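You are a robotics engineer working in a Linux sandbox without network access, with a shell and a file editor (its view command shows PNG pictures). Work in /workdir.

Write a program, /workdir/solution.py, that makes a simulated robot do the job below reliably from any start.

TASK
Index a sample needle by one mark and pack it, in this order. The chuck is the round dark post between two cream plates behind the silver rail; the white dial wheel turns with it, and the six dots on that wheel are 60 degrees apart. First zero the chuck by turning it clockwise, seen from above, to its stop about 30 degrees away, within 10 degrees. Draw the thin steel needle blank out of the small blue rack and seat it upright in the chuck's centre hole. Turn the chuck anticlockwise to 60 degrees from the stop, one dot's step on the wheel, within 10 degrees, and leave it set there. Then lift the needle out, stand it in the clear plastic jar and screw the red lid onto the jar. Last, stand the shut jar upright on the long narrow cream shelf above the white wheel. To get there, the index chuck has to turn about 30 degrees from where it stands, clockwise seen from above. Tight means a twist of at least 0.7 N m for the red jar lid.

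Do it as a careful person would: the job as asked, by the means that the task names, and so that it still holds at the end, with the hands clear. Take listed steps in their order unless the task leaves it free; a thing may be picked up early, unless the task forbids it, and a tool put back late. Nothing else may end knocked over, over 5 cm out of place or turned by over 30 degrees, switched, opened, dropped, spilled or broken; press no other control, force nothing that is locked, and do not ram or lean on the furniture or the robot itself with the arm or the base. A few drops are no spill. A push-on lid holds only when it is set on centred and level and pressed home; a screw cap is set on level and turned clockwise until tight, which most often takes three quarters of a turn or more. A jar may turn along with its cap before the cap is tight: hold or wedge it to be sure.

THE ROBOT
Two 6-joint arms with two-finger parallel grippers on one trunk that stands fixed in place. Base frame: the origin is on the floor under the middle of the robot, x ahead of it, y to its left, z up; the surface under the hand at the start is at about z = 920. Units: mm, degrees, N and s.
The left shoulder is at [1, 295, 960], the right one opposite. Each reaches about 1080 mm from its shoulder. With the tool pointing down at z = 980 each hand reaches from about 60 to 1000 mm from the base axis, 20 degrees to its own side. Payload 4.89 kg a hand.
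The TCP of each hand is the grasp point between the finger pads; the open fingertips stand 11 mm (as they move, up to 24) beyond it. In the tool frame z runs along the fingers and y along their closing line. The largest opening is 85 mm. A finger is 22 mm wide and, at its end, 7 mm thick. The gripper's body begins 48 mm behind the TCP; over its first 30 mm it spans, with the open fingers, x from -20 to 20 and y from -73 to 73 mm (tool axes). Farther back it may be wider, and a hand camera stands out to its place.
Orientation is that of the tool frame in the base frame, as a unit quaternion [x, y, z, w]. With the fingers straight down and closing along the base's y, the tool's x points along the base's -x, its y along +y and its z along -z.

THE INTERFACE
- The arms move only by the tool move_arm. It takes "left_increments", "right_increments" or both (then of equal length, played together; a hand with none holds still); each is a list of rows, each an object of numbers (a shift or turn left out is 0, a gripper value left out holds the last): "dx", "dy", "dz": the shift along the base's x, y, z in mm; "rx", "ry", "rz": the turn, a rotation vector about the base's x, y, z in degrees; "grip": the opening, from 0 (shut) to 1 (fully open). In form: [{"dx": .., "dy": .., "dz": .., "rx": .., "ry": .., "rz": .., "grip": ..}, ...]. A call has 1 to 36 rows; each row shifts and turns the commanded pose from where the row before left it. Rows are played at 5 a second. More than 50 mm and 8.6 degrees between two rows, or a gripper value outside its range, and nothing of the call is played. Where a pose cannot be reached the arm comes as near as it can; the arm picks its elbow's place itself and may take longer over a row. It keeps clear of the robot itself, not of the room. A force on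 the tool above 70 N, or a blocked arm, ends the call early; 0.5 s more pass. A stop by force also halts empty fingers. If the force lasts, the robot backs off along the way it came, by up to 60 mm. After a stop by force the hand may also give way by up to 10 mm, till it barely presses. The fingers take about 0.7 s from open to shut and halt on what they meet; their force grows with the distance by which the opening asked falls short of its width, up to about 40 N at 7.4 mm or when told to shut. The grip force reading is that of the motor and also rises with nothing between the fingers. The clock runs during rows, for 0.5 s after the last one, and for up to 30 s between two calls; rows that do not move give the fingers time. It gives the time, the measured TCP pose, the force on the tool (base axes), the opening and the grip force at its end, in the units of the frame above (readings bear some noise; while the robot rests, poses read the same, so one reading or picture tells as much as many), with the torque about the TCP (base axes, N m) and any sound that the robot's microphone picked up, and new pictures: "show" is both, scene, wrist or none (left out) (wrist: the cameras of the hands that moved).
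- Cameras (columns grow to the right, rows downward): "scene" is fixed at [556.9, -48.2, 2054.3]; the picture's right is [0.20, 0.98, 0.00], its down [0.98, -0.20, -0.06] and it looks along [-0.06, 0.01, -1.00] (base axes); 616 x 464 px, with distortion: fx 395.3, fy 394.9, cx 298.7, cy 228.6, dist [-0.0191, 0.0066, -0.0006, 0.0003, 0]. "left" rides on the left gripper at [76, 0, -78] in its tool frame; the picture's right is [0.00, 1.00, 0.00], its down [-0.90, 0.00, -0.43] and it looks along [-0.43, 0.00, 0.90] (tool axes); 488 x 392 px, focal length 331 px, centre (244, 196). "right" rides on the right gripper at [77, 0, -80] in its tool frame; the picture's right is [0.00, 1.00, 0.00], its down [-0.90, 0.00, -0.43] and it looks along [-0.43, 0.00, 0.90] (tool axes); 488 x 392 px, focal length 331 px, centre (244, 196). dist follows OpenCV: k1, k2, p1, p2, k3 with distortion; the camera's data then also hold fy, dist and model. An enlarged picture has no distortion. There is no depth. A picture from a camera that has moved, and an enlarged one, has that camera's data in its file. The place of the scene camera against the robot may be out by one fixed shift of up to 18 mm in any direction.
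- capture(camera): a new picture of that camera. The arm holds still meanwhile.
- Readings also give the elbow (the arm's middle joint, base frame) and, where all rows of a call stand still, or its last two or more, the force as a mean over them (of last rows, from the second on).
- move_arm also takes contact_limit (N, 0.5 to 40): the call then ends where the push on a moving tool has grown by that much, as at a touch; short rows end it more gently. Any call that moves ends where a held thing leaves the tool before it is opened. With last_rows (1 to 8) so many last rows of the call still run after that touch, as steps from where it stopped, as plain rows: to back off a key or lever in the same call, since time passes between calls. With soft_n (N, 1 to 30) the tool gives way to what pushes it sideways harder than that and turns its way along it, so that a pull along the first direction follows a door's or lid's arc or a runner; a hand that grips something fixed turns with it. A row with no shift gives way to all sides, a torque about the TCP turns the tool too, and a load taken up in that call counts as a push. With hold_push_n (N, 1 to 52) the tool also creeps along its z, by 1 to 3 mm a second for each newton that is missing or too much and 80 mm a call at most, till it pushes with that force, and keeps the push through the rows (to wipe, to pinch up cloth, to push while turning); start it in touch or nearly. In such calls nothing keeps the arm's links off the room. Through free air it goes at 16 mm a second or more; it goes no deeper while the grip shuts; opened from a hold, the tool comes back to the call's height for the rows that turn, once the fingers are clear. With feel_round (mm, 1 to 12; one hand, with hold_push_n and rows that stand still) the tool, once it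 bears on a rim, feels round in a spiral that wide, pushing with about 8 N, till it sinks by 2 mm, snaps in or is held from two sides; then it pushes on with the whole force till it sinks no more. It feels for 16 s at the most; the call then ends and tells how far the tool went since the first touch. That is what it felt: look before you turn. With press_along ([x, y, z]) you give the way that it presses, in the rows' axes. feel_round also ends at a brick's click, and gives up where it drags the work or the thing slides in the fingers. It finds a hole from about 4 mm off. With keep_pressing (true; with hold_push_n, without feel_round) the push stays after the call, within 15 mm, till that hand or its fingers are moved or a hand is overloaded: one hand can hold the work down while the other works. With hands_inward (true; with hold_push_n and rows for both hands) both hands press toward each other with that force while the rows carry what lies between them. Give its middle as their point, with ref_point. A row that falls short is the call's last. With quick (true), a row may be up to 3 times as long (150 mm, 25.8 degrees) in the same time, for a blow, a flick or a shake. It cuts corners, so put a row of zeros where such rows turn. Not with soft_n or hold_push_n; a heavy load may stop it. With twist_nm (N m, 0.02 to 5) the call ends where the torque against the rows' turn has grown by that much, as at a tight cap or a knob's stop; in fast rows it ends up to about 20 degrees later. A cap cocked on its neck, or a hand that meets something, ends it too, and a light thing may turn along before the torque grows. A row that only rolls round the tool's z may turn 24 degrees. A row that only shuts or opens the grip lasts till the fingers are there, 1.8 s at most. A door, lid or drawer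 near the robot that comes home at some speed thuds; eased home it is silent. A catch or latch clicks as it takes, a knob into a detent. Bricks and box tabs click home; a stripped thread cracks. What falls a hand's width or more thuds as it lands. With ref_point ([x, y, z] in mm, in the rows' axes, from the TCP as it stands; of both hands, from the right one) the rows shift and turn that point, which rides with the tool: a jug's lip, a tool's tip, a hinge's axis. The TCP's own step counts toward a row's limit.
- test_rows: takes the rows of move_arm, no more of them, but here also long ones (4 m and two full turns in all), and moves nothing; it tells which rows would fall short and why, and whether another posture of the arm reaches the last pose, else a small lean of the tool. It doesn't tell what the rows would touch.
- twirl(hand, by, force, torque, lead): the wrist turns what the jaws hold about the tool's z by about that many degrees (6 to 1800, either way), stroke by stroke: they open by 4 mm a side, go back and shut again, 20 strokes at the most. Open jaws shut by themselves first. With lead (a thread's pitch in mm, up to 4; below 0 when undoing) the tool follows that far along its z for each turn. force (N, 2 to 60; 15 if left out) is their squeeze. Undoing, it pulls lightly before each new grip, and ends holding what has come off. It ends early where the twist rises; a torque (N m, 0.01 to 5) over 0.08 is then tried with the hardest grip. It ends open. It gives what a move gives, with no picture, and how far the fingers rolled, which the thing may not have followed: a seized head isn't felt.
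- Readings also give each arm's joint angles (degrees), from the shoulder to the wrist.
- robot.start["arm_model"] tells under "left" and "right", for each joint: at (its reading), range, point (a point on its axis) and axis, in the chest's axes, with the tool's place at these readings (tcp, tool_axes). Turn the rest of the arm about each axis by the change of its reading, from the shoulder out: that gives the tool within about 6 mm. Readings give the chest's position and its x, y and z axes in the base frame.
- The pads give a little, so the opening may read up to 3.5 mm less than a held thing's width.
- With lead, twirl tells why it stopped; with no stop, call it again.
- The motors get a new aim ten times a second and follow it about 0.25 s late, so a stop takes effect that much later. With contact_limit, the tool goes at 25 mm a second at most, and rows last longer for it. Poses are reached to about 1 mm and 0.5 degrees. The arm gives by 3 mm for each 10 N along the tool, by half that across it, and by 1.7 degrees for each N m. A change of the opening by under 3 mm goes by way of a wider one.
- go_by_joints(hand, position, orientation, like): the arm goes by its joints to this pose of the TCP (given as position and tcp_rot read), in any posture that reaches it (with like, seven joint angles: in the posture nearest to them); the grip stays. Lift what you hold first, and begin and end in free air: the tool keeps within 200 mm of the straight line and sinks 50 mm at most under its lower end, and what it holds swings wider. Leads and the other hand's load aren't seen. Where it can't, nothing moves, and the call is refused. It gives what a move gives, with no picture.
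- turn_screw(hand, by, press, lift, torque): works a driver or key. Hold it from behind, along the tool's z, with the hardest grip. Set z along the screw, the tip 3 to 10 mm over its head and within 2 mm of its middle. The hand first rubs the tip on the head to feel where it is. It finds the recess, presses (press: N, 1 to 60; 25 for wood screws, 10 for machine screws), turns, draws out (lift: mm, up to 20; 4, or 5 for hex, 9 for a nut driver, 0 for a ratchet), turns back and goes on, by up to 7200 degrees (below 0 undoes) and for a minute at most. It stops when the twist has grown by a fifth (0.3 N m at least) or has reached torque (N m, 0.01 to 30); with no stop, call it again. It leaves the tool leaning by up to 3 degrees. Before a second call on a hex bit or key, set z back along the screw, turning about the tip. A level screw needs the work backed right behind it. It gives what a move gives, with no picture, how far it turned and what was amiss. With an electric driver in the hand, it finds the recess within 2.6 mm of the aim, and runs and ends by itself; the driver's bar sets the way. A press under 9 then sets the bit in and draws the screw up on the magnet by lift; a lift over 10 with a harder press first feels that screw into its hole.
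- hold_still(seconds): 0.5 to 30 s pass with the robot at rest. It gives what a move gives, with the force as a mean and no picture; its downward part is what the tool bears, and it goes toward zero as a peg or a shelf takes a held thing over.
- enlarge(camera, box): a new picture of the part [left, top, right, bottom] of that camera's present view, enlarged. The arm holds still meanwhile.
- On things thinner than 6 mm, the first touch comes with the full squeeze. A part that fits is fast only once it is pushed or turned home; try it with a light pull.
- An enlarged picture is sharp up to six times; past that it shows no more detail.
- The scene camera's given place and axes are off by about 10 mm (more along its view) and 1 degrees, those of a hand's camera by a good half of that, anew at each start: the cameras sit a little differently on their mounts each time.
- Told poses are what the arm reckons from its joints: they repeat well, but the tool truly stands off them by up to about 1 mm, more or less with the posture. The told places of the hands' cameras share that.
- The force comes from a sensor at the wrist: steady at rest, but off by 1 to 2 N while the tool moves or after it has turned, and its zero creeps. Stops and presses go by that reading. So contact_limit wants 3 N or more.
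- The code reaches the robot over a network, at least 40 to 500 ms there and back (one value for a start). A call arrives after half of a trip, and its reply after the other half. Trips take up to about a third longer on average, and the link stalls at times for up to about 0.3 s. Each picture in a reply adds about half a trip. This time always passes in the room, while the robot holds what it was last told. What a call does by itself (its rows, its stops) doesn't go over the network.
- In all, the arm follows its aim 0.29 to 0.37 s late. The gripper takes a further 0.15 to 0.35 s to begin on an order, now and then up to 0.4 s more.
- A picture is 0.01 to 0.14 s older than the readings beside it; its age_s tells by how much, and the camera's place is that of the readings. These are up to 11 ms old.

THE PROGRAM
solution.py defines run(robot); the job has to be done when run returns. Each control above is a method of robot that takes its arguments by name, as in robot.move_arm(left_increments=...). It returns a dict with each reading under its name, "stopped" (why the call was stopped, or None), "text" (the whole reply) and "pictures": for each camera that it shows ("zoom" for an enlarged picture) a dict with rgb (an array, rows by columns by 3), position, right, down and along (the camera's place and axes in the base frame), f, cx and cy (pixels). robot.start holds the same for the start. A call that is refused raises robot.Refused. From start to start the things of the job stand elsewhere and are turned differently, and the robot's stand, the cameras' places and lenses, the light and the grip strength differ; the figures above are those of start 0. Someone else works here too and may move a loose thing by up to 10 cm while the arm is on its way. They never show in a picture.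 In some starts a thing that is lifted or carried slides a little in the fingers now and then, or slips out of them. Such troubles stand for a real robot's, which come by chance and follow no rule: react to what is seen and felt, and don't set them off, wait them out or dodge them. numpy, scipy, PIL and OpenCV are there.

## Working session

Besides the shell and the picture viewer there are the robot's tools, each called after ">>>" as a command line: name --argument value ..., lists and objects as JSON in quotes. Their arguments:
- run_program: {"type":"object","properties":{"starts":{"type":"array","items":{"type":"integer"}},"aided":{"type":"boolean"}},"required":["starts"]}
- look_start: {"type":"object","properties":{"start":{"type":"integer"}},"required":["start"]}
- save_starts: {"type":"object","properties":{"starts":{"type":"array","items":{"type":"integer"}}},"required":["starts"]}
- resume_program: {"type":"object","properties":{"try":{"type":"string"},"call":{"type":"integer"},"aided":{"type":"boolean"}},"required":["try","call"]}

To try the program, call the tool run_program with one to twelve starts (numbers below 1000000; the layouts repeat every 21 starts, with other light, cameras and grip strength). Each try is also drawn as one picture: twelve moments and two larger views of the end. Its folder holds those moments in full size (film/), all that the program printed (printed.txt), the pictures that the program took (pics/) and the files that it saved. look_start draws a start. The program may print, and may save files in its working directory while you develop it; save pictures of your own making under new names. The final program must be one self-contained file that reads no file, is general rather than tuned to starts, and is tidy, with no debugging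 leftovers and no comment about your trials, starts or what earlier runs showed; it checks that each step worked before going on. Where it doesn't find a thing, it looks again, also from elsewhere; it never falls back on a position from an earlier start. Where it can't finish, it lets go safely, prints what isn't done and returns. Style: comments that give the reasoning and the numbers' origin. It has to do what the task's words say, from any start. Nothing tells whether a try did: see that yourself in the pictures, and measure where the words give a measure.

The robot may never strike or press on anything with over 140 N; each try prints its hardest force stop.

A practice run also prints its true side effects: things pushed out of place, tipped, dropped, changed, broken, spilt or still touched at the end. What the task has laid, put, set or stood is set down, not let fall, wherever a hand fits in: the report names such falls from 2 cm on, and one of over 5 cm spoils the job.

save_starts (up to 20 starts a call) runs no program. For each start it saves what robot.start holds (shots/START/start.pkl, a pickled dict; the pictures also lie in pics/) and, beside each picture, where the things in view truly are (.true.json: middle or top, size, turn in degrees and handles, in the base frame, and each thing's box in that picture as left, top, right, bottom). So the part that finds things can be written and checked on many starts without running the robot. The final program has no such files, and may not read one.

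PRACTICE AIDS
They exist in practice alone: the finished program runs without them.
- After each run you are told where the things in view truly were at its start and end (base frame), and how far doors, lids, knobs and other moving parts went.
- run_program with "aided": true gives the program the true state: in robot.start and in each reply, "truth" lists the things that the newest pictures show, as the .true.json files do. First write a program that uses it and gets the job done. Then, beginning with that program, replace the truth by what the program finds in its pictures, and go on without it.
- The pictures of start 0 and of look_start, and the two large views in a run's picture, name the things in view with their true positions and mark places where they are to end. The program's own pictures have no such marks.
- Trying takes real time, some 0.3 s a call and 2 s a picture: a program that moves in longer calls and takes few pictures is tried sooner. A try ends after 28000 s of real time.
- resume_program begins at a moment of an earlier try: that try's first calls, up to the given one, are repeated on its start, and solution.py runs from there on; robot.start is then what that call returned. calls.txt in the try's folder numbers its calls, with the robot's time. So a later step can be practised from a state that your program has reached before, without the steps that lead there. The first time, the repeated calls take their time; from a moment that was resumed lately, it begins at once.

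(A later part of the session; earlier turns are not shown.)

```bash
cd /workdir/dev && sed -n 1,400p p3_job.py
```

```text
# ---------------------------------------------------------------- the job

class Job:
    def __init__(self, robot):
        link = Link(robot)
        self.left, self.right = Hand(link, "left"), Hand(link, "right")
        self.chuck = self.shelf = self.rail = self.machine_yaw = None
        self.screws_at_start = self.screws_at_stop = None
        self.seen = {}             # for each finder, where it last found its thing
        self.righting = False      # True while a fallen thing is in the hands the wrong way up
        self.pinch = self.tip = None     # two points on the held needle's axis, in the tool frame

    # ---- the left arm's rest

    def swing_left(self, shoulder):
        """Fold the left arm, with the hand level 380 mm from the shoulder, and turn it to this angle."""
        self.left.take_posture((shoulder, -46, 0, 118, -12, -90, 0))

    def park_left(self):
        """Take the left hand off what it holds and swing the arm off the bench."""
        left = self.left
        if left.read("grip_force") > 10:
            left.release(FULL_OPENING)
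            left.back_off(70)
        if left.position[2] < HANDOVER[2] - 10:
            left.go(at_height(left.position, HANDOVER[2]))
        if left.position[2] < HANDOVER[2] + 50:
            self.swing_left(-bearing(left.position - LEFT_SHOULDER))
        if left.read("joint angles")[0] > LEFT_ASIDE + 10:
            self.swing_left(LEFT_ASIDE)

    # ---- looking

    def find_machine(self):
        """Find shelf, chuck and rail. The bore, seen from several sides, also calibrates the camera."""
        hand = self.right
        for stand in MACHINE_LOOKOUTS:
            hand.go(np.array(stand), tool(0, 28), opening=FULL_OPENING)
            overview = hand.look()
            shelf = find_shelf(overview)
            if shelf is None:
                continue
            for near in find_plate_pairs(overview, shelf[1]):
                view = hand.close_up(near, 110)
                bore = find_bore(view, near, 35)
                if bore is not None:
                    self.calibrate(view, bore, shelf[1])
                    overview = View(overview.picture, hand.mount)
                    self.shelf, self.machine_yaw = find_shelf(overview) or shelf
                    self.rail = find_rail(hand.look(), self.chuck, self.machine_yaw)
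                    return
        raise Trouble("the chuck and the shelf are not to be seen")

    def calibrate(self, view, bore, machine_yaw):
        hand = self.right
        sights = [(view.picture, view.project(bore))]
        # The hand keeps to the chuck's left, away from the tall stack of pallets on its right.
        # The bore shows in all parts of the picture, or a shift along the view could not be told.
        for yaw, lean, offset in ((35, 0, (0, 30, 170)), (0, 0, (10, 85, 105)), (0, 25, (20, 8, 95)),
                                  (-60, 30, (-35, 60, 115)), (-90, 0, (-80, 10, 95)), (-90, 0, (55, 10, 110)),
                                  (0, 0, (0, 8, 110))):
            hand.go(bore + turn(Z, machine_yaw) @ offset, tool(machine_yaw + yaw, lean), opening=CHUCK_OPENING)
            view = hand.close_up(bore, 80)
            found = find_bore(view, bore, 25)
            if found is not None:
                sights.append((view.picture, view.project(found)))
                hand.mount, bore, _ = fit_mount(sights)
        if len(sights) < 6 or fit_mount(sights)[2] > 1.5:
            hand.mount = np.zeros(6)
            raise Trouble("the views of the chuck don't agree")
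        self.chuck = bore

    def search(self, finder, name):
        """Look over the bench from high up, from one place after another."""
        self.right.rise()
        for stand in BENCH_LOOKOUTS:
            self.right.go(np.array(stand), tool())
            found = finder(self.right.look(), stand + 40 * X, 330)
            if found is not None:
                self.seen[finder] = found
                return found
        raise Trouble(f"the {name} is not to be seen")

    def hover_over(self, finder, name, aside=0 * Y):
        """Follow a loose thing at travelling height until it is seen right under the hand."""
        self.right.rise()
        near = self.seen.pop(finder, None)
        for _ in range(5):
            if near is None:
                near = self.search(finder, name)
            self.right.go(at_height(near, TRAVEL) + aside, tool())
            found = finder(self.right.look(), near, 140)
            if found is not None and apart(found, near) < 12:
                self.seen[finder] = found
                return found
            near = found
        raise Trouble(f"the {name} is not where it was seen")

    def can_find(self, finder):
        try:
            self.hover_over(finder, "thing")
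        except Trouble:
            return False
        return True

    def confirm(self, finder, name, height, play=5.0):
        """Measure a thing again from where the hand is now; it must not have moved."""
        near = self.seen[finder]
        found = finder(self.right.close_up(at_height(near, height), 90), near, 15)
        if found is None or apart(found, near) > play:
            raise Trouble(f"the {name} has moved")
        self.seen[finder] = found
        return found

    # ---- room on the bench

    def before_rail(self, point):
        return (self.rail - at_height(point, 0)) @ heading(self.machine_yaw)

    def gap_to_low_things(self, point):
        """How far a point is from the rack and from the cable chain in front of the rail."""
        gaps = [self.before_rail(point) - CHAIN_FRONT]
        if find_rack in self.seen:
            rack = self.seen[find_rack]
            gaps.append(np.linalg.norm(np.maximum(abs(turn(Z, -rack[2]) @ (point - rack)) - RACK_SIZE / 2, 0)[:2]))
        return min(gaps)

    def elbow_room(self, spot, axes, opening):
        """How far the hand, coming straight down on a spot, stays from the things round it; 15 is plenty."""
        gaps = [self.gap_to_low_things(spot + side * (opening / 2 + 17) * axes[:, 1]) - 14 for side in (-1, 1)]
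        if find_open_jar in self.seen:
            # Only the jar stands as high as the knuckles, the body and the camera, here five balls of radius 20.
            gaps += [apart(spot + axes @ (part - 95 * Z), self.seen[find_open_jar]) - JAR_RADIUS - 20
                     for part in (-55 * Y, 55 * Y, -40 * X, 45 * X, 85 * X)]
        return min(*gaps, 15.0)

    def make_room(self, thing, radius):
        """Shift the open jar, if need be, so that the right hand fits round a thing and the left reaches the jar."""
        def gaps(spot):
            return np.array([apart(spot, thing) - radius, self.gap_to_low_things(spot)]) - JAR_RADIUS

        def suits(spot, margin):
            # The hand stands out 50 mm beyond the lid, and neither arm can fold close enough
            # to grip the jar from the side near its own shoulder.
            room = [*gaps(spot), apart(spot, LEFT_SHOULDER), apart(spot, RIGHT_SHOULDER)]
            return np.all(room > np.array([58, 0, 460, 370]) + margin)

        def open_way(spot):
            return all(np.all(gaps(point) > np.minimum(gaps(jar) - 1, 8)) for point in np.linspace(jar, spot, 20))

        jar = self.seen[find_open_jar]
        if suits(jar, 0):
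            return
        spots = [spot for spot in level_grid(jar, 250, 10).reshape(-1, 3)
                 if self.before_rail(spot) < BENCH_FRONT - 2 * JAR_RADIUS and suits(spot, 12)]
        spot = next(filter(open_way, sorted(spots, key=lambda spot: apart(spot, jar))), None)
        if spot is None:
            raise Trouble("there is no room to work on the jar")
        hand = self.right
        jar = self.hover_over(find_open_jar, "jar")
        hand.go(jar + (JAR_HEIGHT + 50) * Z, opening=FULL_OPENING)
        jar = self.confirm(find_open_jar, "jar", BENCH + RING_HEIGHT)
        hand.go(jar + (JAR_HEIGHT - 38) * Z, pace=12.0)
        hand.pick(2 * JAR_RADIUS, "jar")
        hand.go(at_height(spot, hand.position[2] + 6), pace=10.0, draw=6 * Z)
        hand.feel(-18 * Z)
        hand.release(FULL_OPENING)
        self.seen[find_open_jar] = spot
        self.hover_over(find_open_jar, "jar")

    # ---- the chuck

    def chuck_pose(self, yaw, back):
        """The fingertips on the chuck's top 9 mm, or `back` from there.

        Leaning by 32 degrees takes the palm off the seated needle. The fingers close along the gap
        between the plates, which leaves them room for yaws from -98 to -60.
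        """
        axes = tool(self.machine_yaw + yaw, 32)
        return at_height(self.chuck, CHUCK_TOP - 10) - axes @ [4, 0, 20 + back], axes

    def read_chuck(self, yaw):
        """The bearing of the chuck's screws, seen from where a stroke at this yaw sets out."""
        self.right.go(self.chuck + 135 * Z, tool(self.machine_yaw + yaw), pace=25.0, opening=CHUCK_OPENING)
        view = self.right.close_up(self.chuck, 70)
        middles = level_grid(self.chuck, 1.2, 0.6).reshape(-1, 3)
        screws, clarity = max((read_screws(view, middle) for middle in middles), key=lambda reading: reading[1])
        if clarity < SCREW_CLARITY:
            raise Trouble("the screws on the chuck can't be read")
        return screws

    def stroke(self, yaw, degrees):
        """Grip the chuck, turn it and let go. True if it came against a stop."""
        hand = self.right
        hand.go(*self.chuck_pose(yaw, 25), pace=20.0)
        hand.go(*self.chuck_pose(yaw, 0), pace=4.0, contact_limit=6)
        hand.grip(2 * CHUCK_RADIUS, "chuck")
        # The chuck runs free at 0.1 N m.
        stopped = hand.twist(degrees, 2.0, ref_point=(self.chuck - hand.position).tolist(), twist_nm=0.5)
        hand.release(CHUCK_OPENING)
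        hand.back_off(25)
        return stopped

    def zero_chuck(self):
        before = self.read_chuck(-60)
        if self.screws_at_start is None:
            self.screws_at_start = before
        for _ in range(3):
            stopped = self.stroke(-60, -38)
            after = self.read_chuck(-90)
            # It is at the stop if it was halted where the stop should be, or if it will go no farther.
            if stopped and (abs(wrap(after - self.screws_at_start + 30, 120)) < 4 or abs(wrap(after - before, 120)) < 3):
                self.screws_at_stop = after
                return
            before = after
        raise Trouble("the chuck did not come to its stop")

    def index_chuck(self):
        """Turn by 60 degrees, in strokes of about 30, reading the screws after each."""
        for _ in range(6):
            missing = 20 - wrap(self.read_chuck(-94) - self.screws_at_stop - 40, 120)
            if abs(missing) <= 3:
                return
            self.stroke(-94 if missing > 0 else -62, missing / np.ceil(abs(missing) / 34))
        raise Trouble("the chuck does not come to its mark")

    # ---- the needle

    def sight_needle(self, holes, yaws):
        """The hole that the needle stands in and its upward direction, from two views at right angles."""
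        middle = np.mean(holes, axis=0)
        planes, clarities = [], []
        for yaw in yaws:
            self.right.go(middle + 145 * Z, tool(yaw), opening=NEEDLE_OPENING)
            view = self.right.close_up(middle + 45 * Z, 70 + apart(holes[0], holes[-1]) * 0.8)
            traces = [trace_needle(view, hole + 4 * Z, hole + 68 * Z, 4.0, 10.0) for hole in holes]
            planes.append([(low, unit(np.cross(high - low, low - view.origin))) for low, high, _ in traces])
            clarities.append([clarity for _, _, clarity in traces])
        best = np.min(clarities, axis=0).argmax()
        if np.min(clarities, axis=0)[best] < NEEDLE_CLARITY:
            return None
        (first, first_normal), (second, second_normal) = planes[0][best], planes[1][best]
        mouth = np.linalg.solve([first_normal, second_normal, Z],
                                [first @ first_normal, second @ second_normal, middle[2]])
        way = unit(np.cross(first_normal, second_normal))
        return mouth, way * np.sign(way[2])

    def needle_in_rack(self):
        rack = self.hover_over(find_rack, "rack")
        holes = [at_height(rack, BENCH + RACK_SIZE[2]) + along * heading(rack[2]) for along in RACK_HOLES]
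        # Seen slantwise across the row, the needle lines up with its own hole only.
        # The grip is made at the second yaw, the one at which the fingers spread past the jar.
        jar = self.seen[find_open_jar]
        to_jar = jar - min(holes, key=lambda hole: apart(hole, jar))
        yaws = sorted([wrap(rack[2], 90) - 45, wrap(rack[2], 90) + 45], key=lambda yaw: abs(heading(yaw) @ to_jar))
        return self.sight_needle(holes, yaws)

    def needle_in_chuck(self):
        if apart(self.right.position, self.chuck) > 20:
            self.right.rise()
            self.right.go(at_height(self.chuck, TRAVEL), tool(self.machine_yaw))
        return self.sight_needle([at_height(self.chuck, CHUCK_TOP)], [self.machine_yaw - 95, self.machine_yaw - 15])

    def needle_is_in_jar(self):
        """The wall hides a needle that leans toward the camera, so the hand looks in from up to three sides."""
        jar = self.hover_over(find_open_jar, "jar")
        for yaw in (-90, 20, 130):
            self.right.go(jar + (JAR_HEIGHT + 70) * Z + 15 * heading(yaw), tool(yaw))
            if darkest_line_in(self.right.close_up(jar + RING_HEIGHT * Z, 65), jar) > NEEDLE_DARKNESS:
                return True
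        return False

    def pinch_needle(self, top, way):
        """Come down over the standing needle's top and pinch it."""
        hand = self.right
        hand.go(top + (FINGERTIP - NEEDLE_HOLD) * way, pace=4.0, contact_limit=4)
        hand.pick(2 * NEEDLE_RADIUS, "needle")
        # The pads centre the needle on their closing line, the tool's y.
        self.pinch, self.tip = (hand.to_tool(top - down * way) * [1, 0, 1] for down in (NEEDLE_HOLD / 2, NEEDLE_LENGTH))

    def draw_needle(self, mouth, way, depth, to):
        """Draw the needle out of a hole along its own line, and take it to travelling height over `to`."""
        hand = self.right
        top = mouth + (NEEDLE_LENGTH - depth) * way
        hand.go(top + (FINGERTIP + 6) * way, swing(hand.axes[:, 2], -way) @ hand.axes, pace=15.0)
        view = hand.close_up(mouth + 45 * way, 55)
        if trace_needle(view, mouth + 4 * way, mouth + 68 * way, 3.0, 3.0)[2] < NEEDLE_CLARITY:
            raise Trouble("the needle has moved")
        self.pinch_needle(top, way)
        hand.go(at_height(to, TRAVEL), draw=(depth + 20) * way)

    def sight_tip(self):
        """The camera's place and its line of sight to the held needle's end, in the tool frame."""
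        hand = self.right
        hand.rise()
        # From this height the camera sees the end in front of a spot 54 mm beyond it.
        hand.go(at_height(self.rail, TRAVEL) - 54 * heading(self.machine_yaw), tool(self.machine_yaw))
        view = hand.close_up(hand.to_base(self.tip - 15 * Z), 65)
        pixel = find_tip(view, hand.to_base(self.pinch), hand.to_base(self.tip))
        if pixel is None:
            raise Trouble("the needle is not to be seen in the hand")
        # What shows is the end's rim on the camera's side, one radius off the axis.
        sight = (view.on_level(pixel, BENCH) - view.origin) @ hand.axes
        return hand.to_tool(view.origin) - NEEDLE_RADIUS * X, sight / sight[2]

    def aim_needle(self, point):
        """The pose at which the held needle hangs plumb with its end at a point."""
        axes = tool(self.machine_yaw)
        axes = swing(axes @ (self.tip - self.pinch), -Z) @ axes
        return point - axes @ self.tip, axes

    def push_needle_in(self, offset):
        """Lower the held needle at the bore, plus an offset. True if it has come down on the bore's floor."""
        hand = self.right
        eye, sight = self.sight_tip()
        self.tip = eye + sight * (self.tip[2] - eye[2])
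        bore = at_height(self.chuck, CHUCK_TOP)
        hand.go(*self.aim_needle(bore + 20 * Z))
        # The bore leaves 1 mm all round. Measured by the same camera as the needle's end, their errors cancel.
        found = find_bore(hand.close_up(bore, 60), bore, 4)
        hand.settle(self.tip, (bore if found is None else found) + offset)
        if not hand.feel((CHUCK_TOP - BORE_DEPTH - 30 - hand.to_base(self.tip)[2]) * Z, pace=2.5):
            raise Trouble("the needle does not meet the chuck")
        sunk = CHUCK_TOP - hand.to_base(self.tip)[2]
        # If it has landed beside the bore, that touch tells where the end lies on the line of sight.
        self.tip = self.tip - sight * sunk
        return sunk > BORE_DEPTH - 14

    def seat_needle(self):
        hand = self.right
        if hand.load is None:
            self.search(find_open_jar, "jar")
            needle = self.needle_in_rack()
            if needle is not None:
                self.draw_needle(*needle, RACK_DEPTH, to=needle[0])
            elif hand.has_dropped and self.needle_in_chuck() is not None:
                return
            else:
                self.rescue_needle()
        if not any(map(self.push_needle_in, [0 * X] * 3 + list(0.8 * heading(np.arange(0.0, 360, 60))))):
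            raise Trouble("the needle does not go into the chuck")
        hand.release(NEEDLE_OPENING)
        hand.go(hand.position + 45 * Z, pace=15.0)
        if self.needle_in_chuck() is None:
            raise Trouble("the needle is not to be seen in the chuck")

    def stand_needle_in_jar(self):
        hand, rim = self.right, BENCH + JAR_HEIGHT
        if hand.load is None:
            needle = self.needle_in_chuck()
            if needle is not None:
                self.draw_needle(*needle, BORE_DEPTH, to=self.rail - 130 * heading(self.machine_yaw))
            elif self.needle_is_in_jar():
                return
            else:
                self.rescue_needle()
        # The hand looks from beside the jar, where the needle doesn't hide the ring.
        jar = self.hover_over(find_open_jar, "jar", aside=-55 * Y)
        hand.go(at_height(jar, TRAVEL - 10))
        hand.go(at_height(jar, rim + FINGERTIP + 20), pace=25.0)
        jar = self.confirm(find_open_jar, "jar", BENCH + RING_HEIGHT)
        # The fingers fit 27 mm down the neck with room to open by 5 mm. The needle then has 8 mm to go.
        if hand.feel(at_height(jar, rim + FINGERTIP - 27) - hand.position, pace=4.0):
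            if hand.to_base(self.tip)[2] > BENCH + JAR_FLOOR + 15:
                raise Trouble("the needle does not go down into the jar")
            hand.go(hand.position + 1.5 * Z)
        hand.release(2 * NEEDLE_RADIUS + 5.0)
        # Off the needle the fingers shut again, so that they can't wedge in the neck and lift the jar.
        hand.go(hand.position + 8 * Z, pace=3.0)
        hand.release(0.0)
        hand.go(at_height(jar, rim + 70), pace=8.0)
        if hand.spans(2 * NEEDLE_RADIUS):
            hand.load = 2 * NEEDLE_RADIUS
            raise Trouble("the needle has stayed in the fingers")
        if not self.needle_is_in_jar():
            raise Trouble("the needle is not to be seen in the jar")

    # ---- the jar and its lid

    def take_lid(self):
        hand = self.right
        self.hover_over(find_open_jar, "jar")
        self.make_room(self.hover_over(find_lid, "lid"), LID_RADIUS)
        lid = self.seen[find_lid]
        yaw = max(sorted(range(-105, 151, 15), key=abs), key=lambda yaw: self.elbow_room(lid, tool(yaw), LID_OPENING))
        hand.go(at_height(lid, TRAVEL - 60), tool(yaw), opening=LID_OPENING)
        hand.go(self.confirm(find_lid, "lid", BENCH) + 65 * Z)
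        upside_down = hand.has_dropped and self.lid_is_hollow()
        hand.go(self.confirm(find_lid, "lid", BENCH) + LID_HOLD * Z, pace=5.0, contact_limit=8)
        hand.pick(2 * LID_RADIUS, "lid")
        if upside_down:
            self.right_lid()
        hand.rise(TRAVEL - 60)

    def hold_jar(self):
        """The left hand takes the jar by its body, while the right one watches from the other side."""
        right, left = self.right, self.left
        right.go(at_height(self.seen[find_open_jar], TRAVEL - 60) + [20, -70, 0], tool())
```

```bash
cd /workdir/dev && sed -n 400,741p p3_job.py; cat p9_shim.py xd.py x1.py; cat ed.py lg.sh lr.sh show.py
```

```text
        right.go(at_height(self.seen[find_open_jar], TRAVEL - 60) + [20, -70, 0], tool())
        jar = self.confirm(find_open_jar, "jar", BENCH + RING_HEIGHT)
        # At JAR_HOLD the hand's underside clears the rack, and 10 mm short of the jar's axis
        # its camera clears the other hand's fingers.
        axes = sideways_tool(jar)
        self.swing_left(-bearing(jar - LEFT_SHOULDER))
        left.go(jar + 240 * Z - 90 * axes[:, 2], axes, opening=FULL_OPENING)
        left.go(jar + JAR_HOLD * Z - 70 * axes[:, 2])
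        jar = self.confirm(find_open_jar, "jar", BENCH + RING_HEIGHT)
        left.go(jar + JAR_HOLD * Z - 10 * axes[:, 2], pace=12.0)
        left.grip(2 * JAR_RADIUS, "jar")

    def wind_wrist(self, angle):
        """Roll the right hand until its last joint stands at this angle; it has 175 degrees each way."""
        self.right.twist(self.right.read("joint angles")[6] - angle, 8.0)

    def find_lid_on_rim(self):
        near = self.seen[find_open_jar] + (JAR_HEIGHT + LID_THICKNESS / 2) * Z
        return find_red_round(self.right.look(), near, 35, LID_RADIUS, LID_THICKNESS, False)

    def retake_lid_from_rim(self):
        """Pick the lid up again if it has slipped out onto the jar that the left hand holds."""
        hand, jar = self.right, self.seen[find_open_jar]
        hand.go(jar + (JAR_HEIGHT + 75) * Z, opening=LID_OPENING)
        lid = self.find_lid_on_rim()
        if lid is not None:
            hand.go(at_height(lid, BENCH + JAR_HEIGHT + LID_HOLD - 2), pace=5.0, contact_limit=8)
            hand.pick(2 * LID_RADIUS, "lid")

    def set_lid_on(self):
        hand, rim = self.right, BENCH + JAR_HEIGHT
        if hand.load is None and self.left.spans(2 * JAR_RADIUS):
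            self.retake_lid_from_rim()
        if hand.load is None:
            self.clear_hands()
            self.take_lid()
        if not self.left.spans(2 * JAR_RADIUS):
            self.hold_jar()
        hand.rise(rim + 75)
        self.wind_wrist(-165)
        hand.go(at_height(self.seen[find_open_jar], rim + 75) - 58 * hand.axes[:, 0])
        jar = self.confirm(find_open_jar, "jar", BENCH + RING_HEIGHT, play=10.0)
        # The lid may have slid in the fingers. Touched down off centre it rests on the rim, at a known
        # height, and hides the red ring, so the camera can tell just where it is.
        hand.go(at_height(jar, rim + LID_HOLD + 18) + 12 * hand.axes[:, 0], pace=20.0)
        if not hand.feel(-55 * Z, pace=2.5):
            raise Trouble("the lid does not meet the jar")
        on_rim, lid = hand.position, self.find_lid_on_rim()
        lid = on_rim if lid is None else lid
        hand.go(on_rim + at_height(jar - lid, 3), pace=5.0, draw=3 * Z)
        hand.feel(-25 * Z)
        # Centred, the lid sinks 8 mm over the neck before its thread bears.
        if hand.position[2] > on_rim[2] - 5:
            hand.play([[0]] * 3, hold_push_n=10, feel_round=5)
        if hand.position[2] > on_rim[2] - 5:
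            raise Trouble("the lid does not go over the jar's neck")
        self.seen[find_shut_jar] = at_height(hand.position - (on_rim - lid), BENCH)
        hand.loosen()

    def regrip_lid(self, wrist):
        """Take the lid on the jar by its whole height. Gives what the torque sensor read with the hand free."""
        hand = self.right
        hand.loosen()
        self.wind_wrist(wrist)
        hand.go(self.seen[find_shut_jar] + (LID_HEIGHT + 12) * Z, swing(hand.axes[:, 2], -Z) @ hand.axes, pace=5.0)
        free = hand.read("moment")[2]
        hand.grip(2 * LID_RADIUS, "lid")
        return free

    def screw_down(self):
        """Turn the lid clockwise until it seats, with a new grip whenever the wrist runs out."""
        for _ in range(3):
            self.regrip_lid(-165)
            # The first half turn is free. After it the pace is so slow that the arm's lag adds 0.2 N m.
            for degrees, pace in ((180, 6.0), (68, 2.0), (68, 2.0)):
                if self.right.twist(-degrees, pace, hold_push_n=8, twist_nm=0.35):
                    return
        raise Trouble("the lid's thread does not take")

    def tighten(self):
        """Twist the seated lid on in small steps, reading the twist that it bears after each.

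        The jar can slip by some 10 degrees in the left hand before it holds, so a dip is no reason to stop.
        """
        hand, twist = self.right, 0.0
        free = self.regrip_lid(min(hand.read("joint angles")[6], 100))
        for _ in range(25):
            hand.twist(-2.0, 2.5)
            twist = max(twist, hand.read("moment")[2] - free)
            if twist > TIGHT + 0.3:
                break
        hand.loosen()
        if twist < TIGHT + 0.05:
            raise Trouble(f"the lid took only {twist:.2f} N m")
        self.seen.pop(find_open_jar)

    def clear_hands(self):
        self.right.rise()
        self.wind_wrist(self.right.read("joint angles")[0])
        self.park_left()

    def sees_lid_over(self, spot):
        """Whether the lid shows where it would on a jar that stands upright at this place."""
        view = self.right.look()
        across = np.linspace(-22, 22, 12)[:, None, None] * unit(np.cross(Z, spot - view.origin))
        return np.mean(view.sample(view.redness(), spot + across + (LID_HEIGHT + np.c_[-4:5]) * Z) > 0.3) > 0.8

    def take_shut_jar(self):
        """The shelf is out of reach with the fingers straight down, so the hand leans by 45 degrees."""
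        hand = self.right
        self.clear_hands()
        if not self.can_find(find_shut_jar):
            self.rescue_jar()
        jar = self.seen[find_shut_jar]
        # Coming from the left keeps the wrist away from its own shoulder, and yet short of the other arm.
        axes = tool(1.5 * bearing(jar - RIGHT_SHOULDER) - 85, 45)
        hold = jar + SHELVING_HOLD * Z
        hand.go(hold - 70 * axes[:, 2] + 70 * Z, axes, opening=FULL_OPENING)
        hand.go(hold - 70 * axes[:, 2])
        if not self.sees_lid_over(jar):
            raise Trouble("the shut jar has moved")
        hand.go(hold, pace=15.0)
        hand.pick(2 * JAR_RADIUS, "shut jar")

    def leave_shelf(self):
        """Let go and draw back. True if the jar stands on the shelf."""
        hand = self.right
        hand.release(FULL_OPENING)
        hand.back_off(110)
        standing = self.sees_lid_over(self.shelf)
        hand.go(np.array(BENCH_LOOKOUTS[0]), tool())
        return standing

    def shelve_jar(self):
        hand = self.right
        if hand.load is None:
            if apart(hand.position, self.shelf) < 20 and self.leave_shelf():
                return
            self.take_shut_jar()
        over_shelf = self.shelf + (SHELVING_HOLD + 22) * Z
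        hand.go(at_height(hand.position, over_shelf[2]))
        hand.go(over_shelf, tool(self.machine_yaw, 45))
        if not hand.feel(-45 * Z, pace=2.5):
            raise Trouble("the jar does not meet the shelf")
        if not self.leave_shelf():
            raise Trouble("the jar does not stand on the shelf")

    # ---- things that have fallen

    def find_fallen_needle(self, view, near, reach):
        for rod in find_bright_rods(view, near, reach):
            # The bench's edge and the rail's have bright lines of their own, which all run along the rail.
            along_rail = abs(wrap(rod[2] - self.machine_yaw - 90, 180)) < 5
            nearest, farthest = (BENCH_FRONT - 45, CHAIN_FRONT) if along_rail else (BENCH_FRONT, 0)
            if farthest < self.before_rail(rod) < nearest:
                return rod
        return None

    def look_along(self, finder, name, near, aside=0.0):
        """Measure a lying thing from over its own line, or from so far aside, toward the middle of the bench.

        Gives the finder's answer, the same line's yaw as the wrist likes it, and the camera's place.
        """
        yaw = wrap(near[2] - 15, 180) + 15
        across = heading(yaw + 90) * np.copysign(aside, (HANDOVER - near) @ heading(yaw + 90))
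        self.right.go(at_height(near, TRAVEL - 110) + across, tool(yaw))
        view = self.right.look()
        found = finder(view, near, 40)
        if found is None or apart(found, near) > 30:
            raise Trouble(f"the {name} has moved")
        return found, yaw + wrap(found[2] - yaw, 180), view.origin

    def sight_fallen_needle(self):
        """The needle's middle, yaw and slope, for one end may rest on something. Each view gives a plane."""
        finder = self.find_fallen_needle
        rod, yaw, eye = self.look_along(finder, "needle", self.hover_over(finder, "needle"))
        other_rod, other_yaw, other_eye = self.look_along(finder, "needle", rod, aside=90.0)
        ray, other_ray = (at_height(seen, BENCH + NEEDLE_RADIUS) - origin
                          for seen, origin in ((rod, eye), (other_rod, other_eye)))
        normal, other_normal = np.cross(ray, heading(yaw)), np.cross(other_ray, heading(other_yaw))
        way = unit(np.cross(normal, other_normal))
        way *= np.sign(way @ heading(yaw))
        middle = eye + ray * ((other_eye - eye) @ other_normal) / (ray @ other_normal)
        return middle, bearing(way), np.degrees(np.arcsin(way[2]))

    def roll_over(self, hold, yaw, lean, degrees, width, name):
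        """Pass the right hand's load to the left, which rolls it about its own level line of approach.

        The left takes it between an upper and a lower finger at `hold`, a point in the right tool's frame,
        with the right hand at `yaw` from that line. Rolling by +90 brings up what lay to the line's left.
        """
        right, left = self.right, self.left
        line = bearing(sideways_tool(HANDOVER)[:, 2])
        self.righting = True
        right.go(at_height(right.position, HANDOVER[2] + FINGERTIP), draw=20 * Z)
        for part in sorted({90, yaw}):      # by way of 90 degrees the wrist never runs out
            right.go(HANDOVER - tool(line + part, lean) @ hold, tool(line + part, lean))
        self.swing_left(-bearing(HANDOVER - LEFT_SHOULDER))
        axes = turn(heading(line), -90 * np.sign(degrees)) @ sideways_tool(HANDOVER)
        left.go(HANDOVER - 90 * axes[:, 2], axes, opening=min(width + 40, 78))
        left.go(HANDOVER - 10 * axes[:, 2], pace=15.0)
        left.release(0.0)
        right.loosen()
        right.go(right.position + 160 * Z, tool(line + yaw), draw=30 * Z)
        left.pick(width, name)
        count = int(abs(degrees) / 6)
        if left.play([np.append(0 * X, heading(line) * degrees / count)] * count,
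                     ref_point=(HANDOVER - left.position).tolist()):
            raise Trouble(f"the {name} met something as it was turned")

    def pick_up_needle(self):
        """Pinch the fallen needle. Gives its middle (tool frame), the hand's lean against it and its longer side."""
        hand = self.right
        self.make_room(self.hover_over(self.find_fallen_needle, "needle"), NEEDLE_LENGTH / 2)
        middle, yaw, slope = self.sight_fallen_needle()
        # On the flat the pads' level edges squeeze so thin a thing out again, while their corners hold it.
        # So the hand leans: back from the machine, or forward where the shoulder is near.
        lean = 0 if abs(slope) > 10 else 20 if apart(middle, RIGHT_SHOULDER) > 430 else -20
        axes, corner = tool(yaw, lean), np.array([lean / 2, 0, FINGERTIP - 1])
        along = max(np.sign(lean - slope) * np.array([-5, -15, 15, -30, 30, -45, 45]),
                    key=lambda along: self.elbow_room(middle + along * heading(yaw), axes, 14))
        spot = middle + along * X @ turn(Y, slope) @ turn(Z, -yaw)
        hand.go(at_height(spot - axes @ corner, hand.position[2]), axes, opening=14.0)
        hand.go(at_height(hand.position, max(spot[2], RAIL_TOP) + FINGERTIP + 15))
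        # The fingertips bear on what the needle lies on with some 12 N, or they would ride over it.
        press = 5 * Z * hand.feel(spot - 15 * Z - hand.to_base(corner), pace=2.5)
        hand.play([-press])
        hand.pick(2 * NEEDLE_RADIUS, "needle")
        hand.play([press])
        return hand.to_tool(middle) * [1, 0, 1], lean - slope, -np.sign(along)

    def rescue_needle(self):
        """Pick up the fallen needle, have the left hand turn it upright, and take it by its top again."""
        hand = self.right
        middle, lean, side = self.pick_up_needle()
        # The left hand takes the longer end, 20 mm short of its tip.
        hold = middle + side * (NEEDLE_LENGTH / 2 - 20) * X @ tool(0, lean)
        self.roll_over(hold, 90, lean, -side * 90, 2 * NEEDLE_RADIUS, "needle")
        # The shut fingertips find the height of its top.
        hand.go(HANDOVER + (NEEDLE_LENGTH + FINGERTIP + 5) * Z, opening=0.0)
        if not hand.feel(-50 * Z):
            raise Trouble("the needle's top is not to be felt")
        top = hand.to_base(FINGERTIP * Z)
        hand.go(hand.position + 5 * Z)
        hand.release(NEEDLE_OPENING)
        self.pinch_needle(top, Z)
        self.righting = False
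        self.park_left()

    def lid_is_hollow(self):
        """Whether the lid under the hand lies upside down: then shut fingertips find no top at its height."""
        hand = self.right
        start = hand.position
        hand.release(0.0)
        hollow = not hand.feel((BENCH + LID_THICKNESS - 6 + FINGERTIP - start[2]) * Z)
        hand.go(start)
        hand.release(LID_OPENING)
        return hollow

    def right_lid(self):
        hand = self.right
        self.roll_over((LID_HOLD - LID_THICKNESS / 2) * Z - 12 * X, 180, 0, 180, LID_THICKNESS, "lid")
        lid = HANDOVER + 12 * hand.axes[:, 0] - LID_THICKNESS / 2 * Z
        hand.go(lid + 65 * Z, opening=LID_OPENING)
        hand.go(lid + LID_HOLD * Z, pace=5.0, contact_limit=8)
        hand.pick(2 * LID_RADIUS, "lid")
        self.righting = False
        self.park_left()

    def rescue_jar(self):
        """Pick up the fallen shut jar near its foot, and have the left hand stand it on the bench."""
        hand = self.right
        jar, yaw, _ = self.look_along(find_lying_jar, "shut jar", self.hover_over(find_lying_jar, "shut jar"))
        hand.go(at_height(jar, hand.position[2]) - 40 * heading(jar[2]), tool(yaw), opening=78.0)
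        # The fingertips meet what the jar lies on at about the same time as the palm meets the jar.
        hand.feel((BENCH - hand.position[2]) * Z, pace=4.0)
        hand.go(hand.position + 10 * Z)
        hand.pick(2 * JAR_RADIUS, "shut jar")
        side = 1 if hand.axes[:, 0] @ heading(jar[2]) > 0 else -1
        self.roll_over(side * 65 * X, 90, 0, -side * 90, 2 * JAR_RADIUS, "shut jar")
        self.left.go(at_height(self.left.position, BENCH + JAR_HOLD + 35))
        if not self.left.feel(-55 * Z):
            raise Trouble("the shut jar does not meet the bench")
        self.righting = False
        self.park_left()
        self.seen[find_shut_jar] = HANDOVER
        self.hover_over(find_shut_jar, "shut jar")

    # ---- trouble

    def persist(self, step):
        """Do a step; after a mishap, begin it anew from what is then seen and felt."""
        for _ in range(TRIES - 1):
            try:
                return step()
            except Trouble:
                if self.righting:
                    self.let_go()
                elif self.right.load is None:
                    self.right.loosen()
        return step()

    def let_go(self):
        """Set down what the hands carry and take them clear."""
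        right, left = self.right, self.left
        if right.load is None:
            right.loosen()
            right.rise()
        if left.load is not None:
            left.feel(at_height(left.position, BENCH + JAR_HOLD) - left.position, pace=4.0)
        self.park_left()
        if right.load is not None:
            position, axes = right.picked_at
            right.go(at_height(right.position, max(right.position[2], TRAVEL)))
            self.wind_wrist(right.read("joint angles")[0])
            right.go(at_height(position, TRAVEL), axes)
            right.feel(position - right.position, pace=4.0)
            right.loosen()
            right.back_off(70)
        self.righting = False


def run(robot):
    job = Job(robot)
    plan = [("clearing the left arm", job.park_left),
            ("finding the chuck and the shelf", job.find_machine),
            ("zeroing the chuck", job.zero_chuck),
            ("seating the needle in the chuck", job.seat_needle),
            ("indexing the chuck", job.index_chuck),
            ("standing the needle in the jar", job.stand_needle_in_jar),
            ("setting the lid on the jar", job.set_lid_on),
            ("screwing the lid down", job.screw_down),
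            ("tightening the lid", job.tighten),
            ("standing the jar on the shelf", job.shelve_jar)]
    for number, (_, step) in enumerate(plan):
        try:
            job.persist(step)
        except Trouble as trouble:
            print(f"Stopped: {trouble}. Not done:", "; ".join(name for name, _ in plan[number:]))
            with suppress(Trouble):
                job.let_go()
            return


# ==== DEV SHIM
import time as _time, traceback as _tb, pickle as _pk, functools as _ft
_run = run; JOBS = []; states = {}; RESUME = None; SKIP = ()
_init = Job.__init__
def _jinit(s, robot):
    if RESUME:
        robot.start['pictures'] = {c: robot.capture(camera=c)['pictures'][c] for c in ('left', 'right')}
        for k, v in _pk.load(open('/workdir/shots/0/start.pkl', 'rb')).items(): robot.start.setdefault(k, v)
    _init(s, robot)
    if RESUME and RESUME[0]:
        a, seen, hs = _pk.loads(_pk.load(open(f'/workdir/runs/{RESUME[0]}/state.pkl', 'rb'))[RESUME[1]])
        s.__dict__.update({k: v for k, v in a.items() if not hasattr(Job, k)}); s.seen = {globals().get(k) or getattr(s, k): v for k, v in seen.items()}; s.left.__dict__.update(hs[0]); s.right.__dict__.update(hs[1])
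    for k in SKIP: setattr(s, k, lambda: None)
    JOBS.append(s)
Job.__init__ = _jinit
def run(robot):
    np.set_printoptions(precision=1, suppress=True, linewidth=250)
    log = open('log.txt', 'w', buffering=1); T0 = _time.time(); n = [RESUME[1] if RESUME else 0]; last = {'r': robot.start}
    def P(*a): print(*a, file=log)
    def short(v):
        if isinstance(v, (tuple, list)): return '(' + ' '.join(short(x) for x in v) + ')'
        if isinstance(v, (float, np.floating)): return f'{v:.2f}'
        return ' '.join(str(v).split())
    class Proxy:
        start = robot.start; Refused = robot.Refused
        def __getattr__(s, name):
            def f(**k):
                n[0] += 1
                who = '>'.join(x.name for x in _tb.extract_stack() if x.name in Job.__dict__ and x.name != 'persist' or x.name in ('feel', 'twist', 'grip', 'release', 'settle'))
                who = '>'.join(who.split('>')[-2:])
                if JOBS:
                    j = JOBS[0]
                    states[n[0] - 1] = _pk.dumps(({a: b for a, b in j.__dict__.items() if a not in ('left', 'right', 'seen') and not callable(b)}, {f.__name__: v for f, v in j.seen.items()},
                        [{a: b for a, b in h.__dict__.items() if a not in ('link', 'camera')} for h in (j.left, j.right)]))
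                    _pk.dump(states, open('state.pkl', 'wb'))
                r = getattr(robot, name)(**k)
                side = 'left' if 'left_increments' in k or k.get('hand') == 'left' else 'right'
                if name in ('capture', 'enlarge'): P(n[0], who, name)
                elif side + '_position' in r:
                    g = lambda q: short(np.array(r[side + '_' + q]))
                    extra = {a: b for a, b in r.items() if a in ('heard',) or 'went' in a or 'reach' in a or 'left the' in a}
                    P(n[0], f"{r['t']}s", who, side[0], g('position'), 'F' + g('wrist_force'), 'Mz', r[side + '_moment'][2], 'o' + g('opening'), 'j6', round(r[side + '_joint angles'][6]), (r['stopped'] or '').split(';')[0][:110], extra or '')
                for t in r.get('truth') or []:
                    if t['name'] in ('needle blank', 'needle jar', 'red jar lid', 'blue needle rack', 'index chuck'):
                        if 'right_position' in r: last['r'] = r
                        q = last['r']; Rm = Rotation.from_quat(q['right_tcp_rot']).as_matrix()
                        w = np.r_[t['centre'], t.get('tilt') or t.get('now') or 0]; l = (w[:3] - q['right_position']) @ Rm
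                        o = last.get(t['name'])
                        if o is None or (abs(w - o[0]).max() > 1.5 and abs(l - o[1]).max() > 1.6):
                            P('      TRUE', t['name'], w, t.get('yaw'), 'in tool ' + short(l) if np.linalg.norm(l) < 130 else ''); last[t['name']] = (w, l)
                        elif abs(w - o[0]).max() > 1.5: last[t['name']] = (w, o[1])
                        else: last[t['name']] = (o[0], l)
                return r
            return f
    def spy(name):
        f = globals()[name]
        @_ft.wraps(f)
        def g(*a, **k):
            t = _time.process_time(); r = f(*a, **k); t = _time.process_time() - t
            P('   ', name, short(r), f'[{t:.1f}s]' if t > .5 else ''); return r
        globals()[name] = g
    for name in list(globals()):
        if name.startswith(('find_', 'trace_', 'fit_', 'darkest_')) and name not in ('find_red_round', 'find_bright_rods'): spy(name)
    def spym(name):
        f = getattr(Job, name)
        @_ft.wraps(f)
        def g(*a, **k):
            r = f(*a, **k); P('   =', name, short(r)); return r
        setattr(Job, name, g)
    for name in ('read_chuck', 'sight_needle', 'sight_tip', 'find_lid_on_rim', 'regrip_lid', 'sees_lid_over', 'find_fallen_needle', 'lid_is_hollow', 'sight_fallen_needle', 'pick_up_needle'):
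        if hasattr(Job, name): spym(name)
    def init(s, *a): Exception.__init__(s, *a); P('!!! TROUBLE', *a)
    Trouble.__init__ = init
    try: _run(Proxy())
    finally: P('real', round(_time.time() - T0))

# own drops: after BUDGET mm of carrying a thing of width WIDTH, open the fingers briefly in mid-move
import random as _rnd
_call = Link.call
def drops(width, lo, hi, tilt=None):
    st = {'left': _rnd.uniform(lo, hi)}
    def call(s, control, **k):
        j = JOBS[0] if JOBS else None
        rows = k.get('right_increments')
        if j and rows and j.right.load == width and st['left'] is not None and not any(f.name == 'make_room' for f in _tb.extract_stack()):
            for i, r in enumerate(rows):
                st['left'] -= np.linalg.norm([r.get(a, 0) for a in ('dx', 'dy', 'dz')])
                if st['left'] < 0:
                    st['left'] = None
                    rows = [dict(r) for r in rows[:i + 1]]
                    if tilt:
                        _call(s, control, right_increments=rows)
                        tilt(j)
                        return _call(s, control, right_increments=[{'grip': 0}] + [{'dx': 0}] * 4)
                    rows[max(i - 1, 0)]['grip'] = (width + 9) / 85
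                    _call(s, control, right_increments=(rows + [{'dx': 0}] * 2)[:36])
                    return _call(s, control, right_increments=[{'grip': 0}] + [{'dx': 0}] * 4)
        return _call(s, control, **k)
    Link.call = call

import random as _rnd
SKIP=('zero_chuck','index_chuck','set_lid_on','screw_down','tighten','shelve_jar')
def _seat(s):
    s.search(find_open_jar,'jar')
    n=s.needle_in_rack(); s.draw_needle(*n,RACK_DEPTH,to=n[0])
    h=s.right
    while True:
        p=np.array([s.rail[0]-_rnd.uniform(95,250),_rnd.uniform(-200,150),1230]); yaw=_rnd.uniform(-60,60)
        if apart(p,s.seen[find_open_jar])>75 and s.gap_to_low_things(p)>15: break
    h.go(p,tool(yaw,-8)); h.go(at_height(p,1060 if apart(p,s.seen[find_open_jar])>130 else 1100))
    h.has_dropped=True; h.release(12)
Job.seat_needle=_seat
def sub(f,*pairs):
    f='/workdir/dev/'+f
    s=open(f).read()
    for a,b in pairs:
        assert s.count(a)==1,(f,a,s.count(a))
        s=s.replace(a,b)
    open(f,'w').write(s)
def fn(f,name,new):
    """replace the function/method called name"""
    import ast
    f='/workdir/dev/'+f
    s=open(f).read();L=s.split('\n')
    n=[x for x in ast.walk(ast.parse(s)) if isinstance(x,ast.FunctionDef) and x.name==name]
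    assert len(n)==1,(name,len(n))
    L[n[0].lineno-1:n[0].end_lineno]=new.strip('\n').split('\n') if new else []
    open(f,'w').write('\n'.join(L))
#!/bin/bash
# lg.sh RUN_startS [grep pattern] [width]
for d in /workdir/runs/$1*/; do echo "== $d"; sed 's/stopped in row/STOP/; s/the force on the tool changed by as much as was asked//; s/(right hand): //; s/  */ /g' $d/log.txt | grep -E "${2:-.}" | cut -c1-${3:-170}; done
#!/bin/bash
# lr.sh RUN from-pattern [lines]
./lg.sh $1 | sed -n "/$2/,\$p" | grep -v 'enlarge$\|capture$\|trace_needle\|find_rack\|= sight_needle\|find_open\|needle_in_ch\|swing_left\|park_left' | sed 's/Mz [-0-9.]* //; s/ [0-9.]*s [a-z_]*>/ /' | head -${3:-50}
import sys,glob
from geo import *
a=sys.argv[1].split('_');run=sorted(glob.glob(f'/workdir/runs/{int(a[0]):03d}_start'+(a[1] if len(a)>1 else '*')))[0]
f=[x for x in sorted(glob.glob(run+'/pics/*.png')) if '000_' not in x]
if len(sys.argv)>2 and sys.argv[2]!='all': f=[f[i] for i in eval('np.r_['+sys.argv[2]+']') if i<len(f)]
print([x.split('/')[-1][:-4] for x in f])
sheet(f,'/workdir/dev/m.png',int(sys.argv[3]) if len(sys.argv)>3 else 4,float(sys.argv[4]) if len(sys.argv)>4 else .7)
```

```bash
cd /workdir/dev && ls ../runs | tail -30; ./lr.sh 039_start0 'sight_fallen_needle \(' 5; ./lg.sh 039_start0 'pick_up|roll_over|TROUBLE|TRUE needle b|rescue' 200 | tail -70
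```

```text
034_start6312
034_start6313
034_start6318
034_start6320
035_start10
035_start14
035_start15
035_start16
035_start18
035_start3
035_start4
035_start9
036_start1
036_start12
036_start13
036_start2
036_start5
036_start6
036_start7
036_start8
037_start6
038_start6
039_start0
039_start11
039_start17
039_start18
039_start19
039_start20
039_start3
039_start9
67 115.2s rescue_needle>pick_up_needle r [ 446.6 -223.7 1004. ] F[-0.2 -0.6 0.5] Mz 0.02 o14.0 j6 76 
68 120.9s pick_up_needle>feel r [ 447. -223.9 946.5] F[-0.2 0. 0.3] Mz 0.02 o14.0 j6 76 STOP 25 
69 122.2s rescue_needle>pick_up_needle r [ 446.9 -223.8 946.5] F[-2.2 -1.9 12.7] Mz 0.03 o14.0 j6 76 
70 124.3s pick_up_needle>grip r [ 446.8 -223.5 946.3] F[-1. 1.1 11.8] Mz 0.0 o3.1 j6 76 
71 125.6s rescue_needle>pick_up_needle r [ 446.8 -224.5 946.4] F[0. 0.4 0.3] Mz 0.0 o3.1 j6 75 
 = pick_up_needle ([ 5.4 0. 24.3] 19.49 1.00)
72 128.6s rescue_needle>roll_over r [ 446.6 -224.3 1194.2] F[-0.3 -0.2 -0.3] Mz 0.01 o2.8 j6 75 
73 132.7s rescue_needle>roll_over r [ 399.8 -88.4 1193.9] F[-0.8 -2.1 -1.6] Mz 0.02 o0.0 j6 -17 STOP 15 the held thing left the tool {'heard': 'thud'}
 TRUE needle blank [ 384. -106. 922. 90.] -43.0 
74 134.6s roll_over>release r [ 399.8 -88.4 1194. ] F[-0.3 -2.5 -1.5] Mz 0.05 o3.8 j6 -17 
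!!! TROUBLE what the right hand held has slipped out
90 165.3s pick_up_needle>hover_over r [ 450.8 10.7 1229.6] F[-1. -2.1 -2.2] Mz -0.04 o24.1 j6 -95 
91 169.9s pick_up_needle>hover_over r [ 448.9 -226.5 1229.8] F[ 0. -0.3 -1.3] Mz -0.02 o24.1 j6 8 
92 pick_up_needle>hover_over capture
93 172.1s pick_up_needle>hover_over r [ 384.3 -107.1 1230.2] F[-0.2 -0.2 -0.8] Mz -0.01 o24.1 j6 27 
94 pick_up_needle>hover_over capture
97 176.5s pick_up_needle>make_room r [ 459.9 -0.6 1118.2] F[-0.4 -0.1 -1.3] Mz -0.01 o85.0 j6 33 
99 179.5s pick_up_needle>make_room r [ 459.9 -0.9 1030. ] F[-0.4 -0.2 -0.9] Mz -0.01 o85.0 j6 33 
101 184.1s pick_up_needle>make_room r [ 470.1 29.8 1036.3] F[-0.5 -0.7 -1.4] Mz -0.01 o59.5 j6 35 
113 200.5s rescue_needle>pick_up_needle r [ 385.9 -104.9 1119.2] F[ 0. 0.5 -0.8] Mz 0.02 o14.3 j6 -16 
114 202.5s rescue_needle>pick_up_needle r [ 386.1 -104.6 1004. ] F[ 0.4 0.8 -0.7] Mz 0.01 o14.3 j6 -16 
115 208.2s pick_up_needle>feel r [ 386.1 -104.7 946.6] F[-0.4 0.2 0.7] Mz 0.02 o14.3 j6 -16 STOP 25 
116 209.4s rescue_needle>pick_up_needle r [ 386.1 -104.7 946.5] F[-2.8 -2.3 14. ] Mz 0.01 o14.3 j6 -16 
117 211.9s pick_up_needle>grip r [ 386.7 -104.1 946. ] F[-1.9 -1.5 13.7] Mz -0.01 o3.1 j6 -16 
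118 213.1s rescue_needle>pick_up_needle r [ 386. -104.4 946.4] F[-0.3 0. 0.7] Mz 0.0 o3.1 j6 -16 
 = pick_up_needle ([-5.3 0. 24.1] -19.81 -1.00)
119 216.1s rescue_needle>roll_over r [ 385.9 -105. 1194.2] F[-0.9 -0.1 -0.7] Mz 0.03 o3.1 j6 -16 
120 217.9s rescue_needle>roll_over r [ 461.9 -30.6 1194.4] F[-0.7 0. 0.1] Mz 0.02 o3.1 j6 -10 
121 222.7s roll_over>swing_left l [ 219.7 114.6 1303.3] F[-2.6 -2.5 3.1] Mz 0.55 o85.0 j6 0 
122 226.4s rescue_needle>roll_over l [ 377.9 13. 1169.8] F[-4.9 -2.9 1.8] Mz 0.7 o42.7 j6 90 
123 228.6s rescue_needle>roll_over l [ 424.6 -52.1 1169.9] F[-5.7 -3.5 1.9] Mz 0.83 o42.7 j6 90 
124 230.6s roll_over>release l [ 424.7 -52. 1169.4] F[-4.6 -3.9 2.2] Mz 0.75 o2.8 j6 90 
 TRUE needle blank [ 460. -33. 1168. 90.] -46.0 in tool [-6.2 -0.3 26.6]
125 231.8s rescue_needle>roll_over r [ 462.5 -30.2 1201.6] F[-0.1 -0.3 0.5] Mz 0.0 o0.0 j6 -10 STOP 3 the held thing left the tool 
126 233.6s roll_over>release r [ 462.3 -30.3 1201.7] F[-0.6 0.1 0. ] Mz 0.03 o3.8 j6 -10 
!!! TROUBLE what the right hand held has slipped out
 TRUE needle blank [503. -13. 922. 90.] -12.0 
146 278.6s pick_up_needle>hover_over r [ 459.6 40.5 1229.6] F[-0.9 -2.2 -0.8] Mz -0.04 o24.1 j6 -94 
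147 283.2s pick_up_needle>hover_over r [ 384.5 -107. 1230.5] F[-0.2 -0.2 0.3] Mz 0.0 o24.1 j6 26 
148 pick_up_needle>hover_over capture
149 285.4s pick_up_needle>hover_over r [ 499.6 -29.5 1228.9] F[-0.7 -0.4 0.2] Mz 0.0 o24.1 j6 28 
150 pick_up_needle>hover_over capture
153 289.5s pick_up_needle>make_room r [ 469.3 28.4 1118.3] F[-0.8 -0.7 0.6] Mz 0.01 o85.0 j6 35 
155 292.4s pick_up_needle>make_room r [ 469.1 29.7 1030.2] F[-0.6 -0.7 0.6] Mz 0.0 o85.0 j6 35 
157 298.8s pick_up_needle>make_room r [ 340.1 -52.1 1036.5] F[-0.3 -0.3 0. ] Mz -0.01 o59.5 j6 36 
171 317.6s rescue_needle>pick_up_needle r [ 494.2 -56. 1120.8] F[-0.5 -2. -1.1] Mz -0.03 o14.3 j6 -57 
172 319.4s rescue_needle>pick_up_needle r [ 493.9 -55.7 1003.3] F[-0.8 -2.4 -1.2] Mz -0.04 o14.3 j6 -57 
173 325.2s pick_up_needle>feel r [494.3 -55.7 946.6] F[0.2 0.3 0.5] Mz 0.0 o14.3 j6 -57 STOP 25 
174 326.4s rescue_needle>pick_up_needle r [494.4 -55.8 946.5] F[-0.8 -0.6 11.2] Mz 0.02 o14.3 j6 -57 
175 328.6s pick_up_needle>grip r [493.3 -55.4 946.1] F[-3.7 -0.3 11.8] Mz 0.01 o3.1 j6 -57 
176 329.9s rescue_needle>pick_up_needle r [494. -55.9 946.5] F[-0.5 -0.2 0.5] Mz -0.01 o3.1 j6 -57 
 = pick_up_needle ([-32.4 0. 38.2] 20.01 1.00)
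177 333.0s rescue_needle>roll_over r [ 493.3 -55.8 1193.5] F[ 0.1 -0.1 -0.5] Mz -0.01 o2.8 j6 -57 
178 334.8s rescue_needle>roll_over r [ 400.9 -102. 1193.3] F[ 1. 0.9 -0.4] Mz 0.0 o0.0 j6 -29 STOP 6 the held thing left the tool {'heard': 'thud, thud'}
 TRUE needle blank [ 264. -210. 954. 61.] 65.0 
179 336.4s roll_over>release r [ 399.5 -101.2 1195.3] F[-0.2 0.7 0. ] Mz -0.03 o3.8 j6 -28 {'heard': 'thud, thud, thud'}
 TRUE needle blank [ 128. -193. 48. 90.] -141.0 
!!! TROUBLE what the right hand held has slipped out
195 367.7s pick_up_needle>hover_over r [ 331.3 -42.3 1229.9] F[-0.4 0.5 -0.6] Mz -0.01 o24.1 j6 -92 
196 372.3s pick_up_needle>hover_over r [ 502.7 -13.8 1230.2] F[0.4 2.5 0.9] Mz 0.02 o24.1 j6 29 
197 pick_up_needle>hover_over capture
!!! TROUBLE the needle is not to be seen
220 414.0s pick_up_needle>hover_over r [ 330.5 -43.2 1230.2] F[ 0.4 0.8 -0.2] Mz -0.01 o24.1 j6 -92 
!!! TROUBLE the needle is not to be seen
243 458.2s pick_up_needle>hover_over r [ 330.7 -42. 1229.9] F[-0.4 0.7 -0.6] Mz -0.02 o24.1 j6 -92 
!!! TROUBLE the needle is not to be seen
266 502.2s pick_up_needle>hover_over r [ 330.9 -41. 1230.1] F[-0.2 0.4 -0.3] Mz -0.02 o24.1 j6 -92 
!!! TROUBLE the needle is not to be seen
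289 546.0s pick_up_needle>hover_over r [ 330.7 -42.8 1230.8] F[ 0.4 0.4 -0.1] Mz -0.02 o24.1 j6 -93 
!!! TROUBLE the needle is not to be seensed: -e expression #1, char 24: Unmatched ( or \(
```

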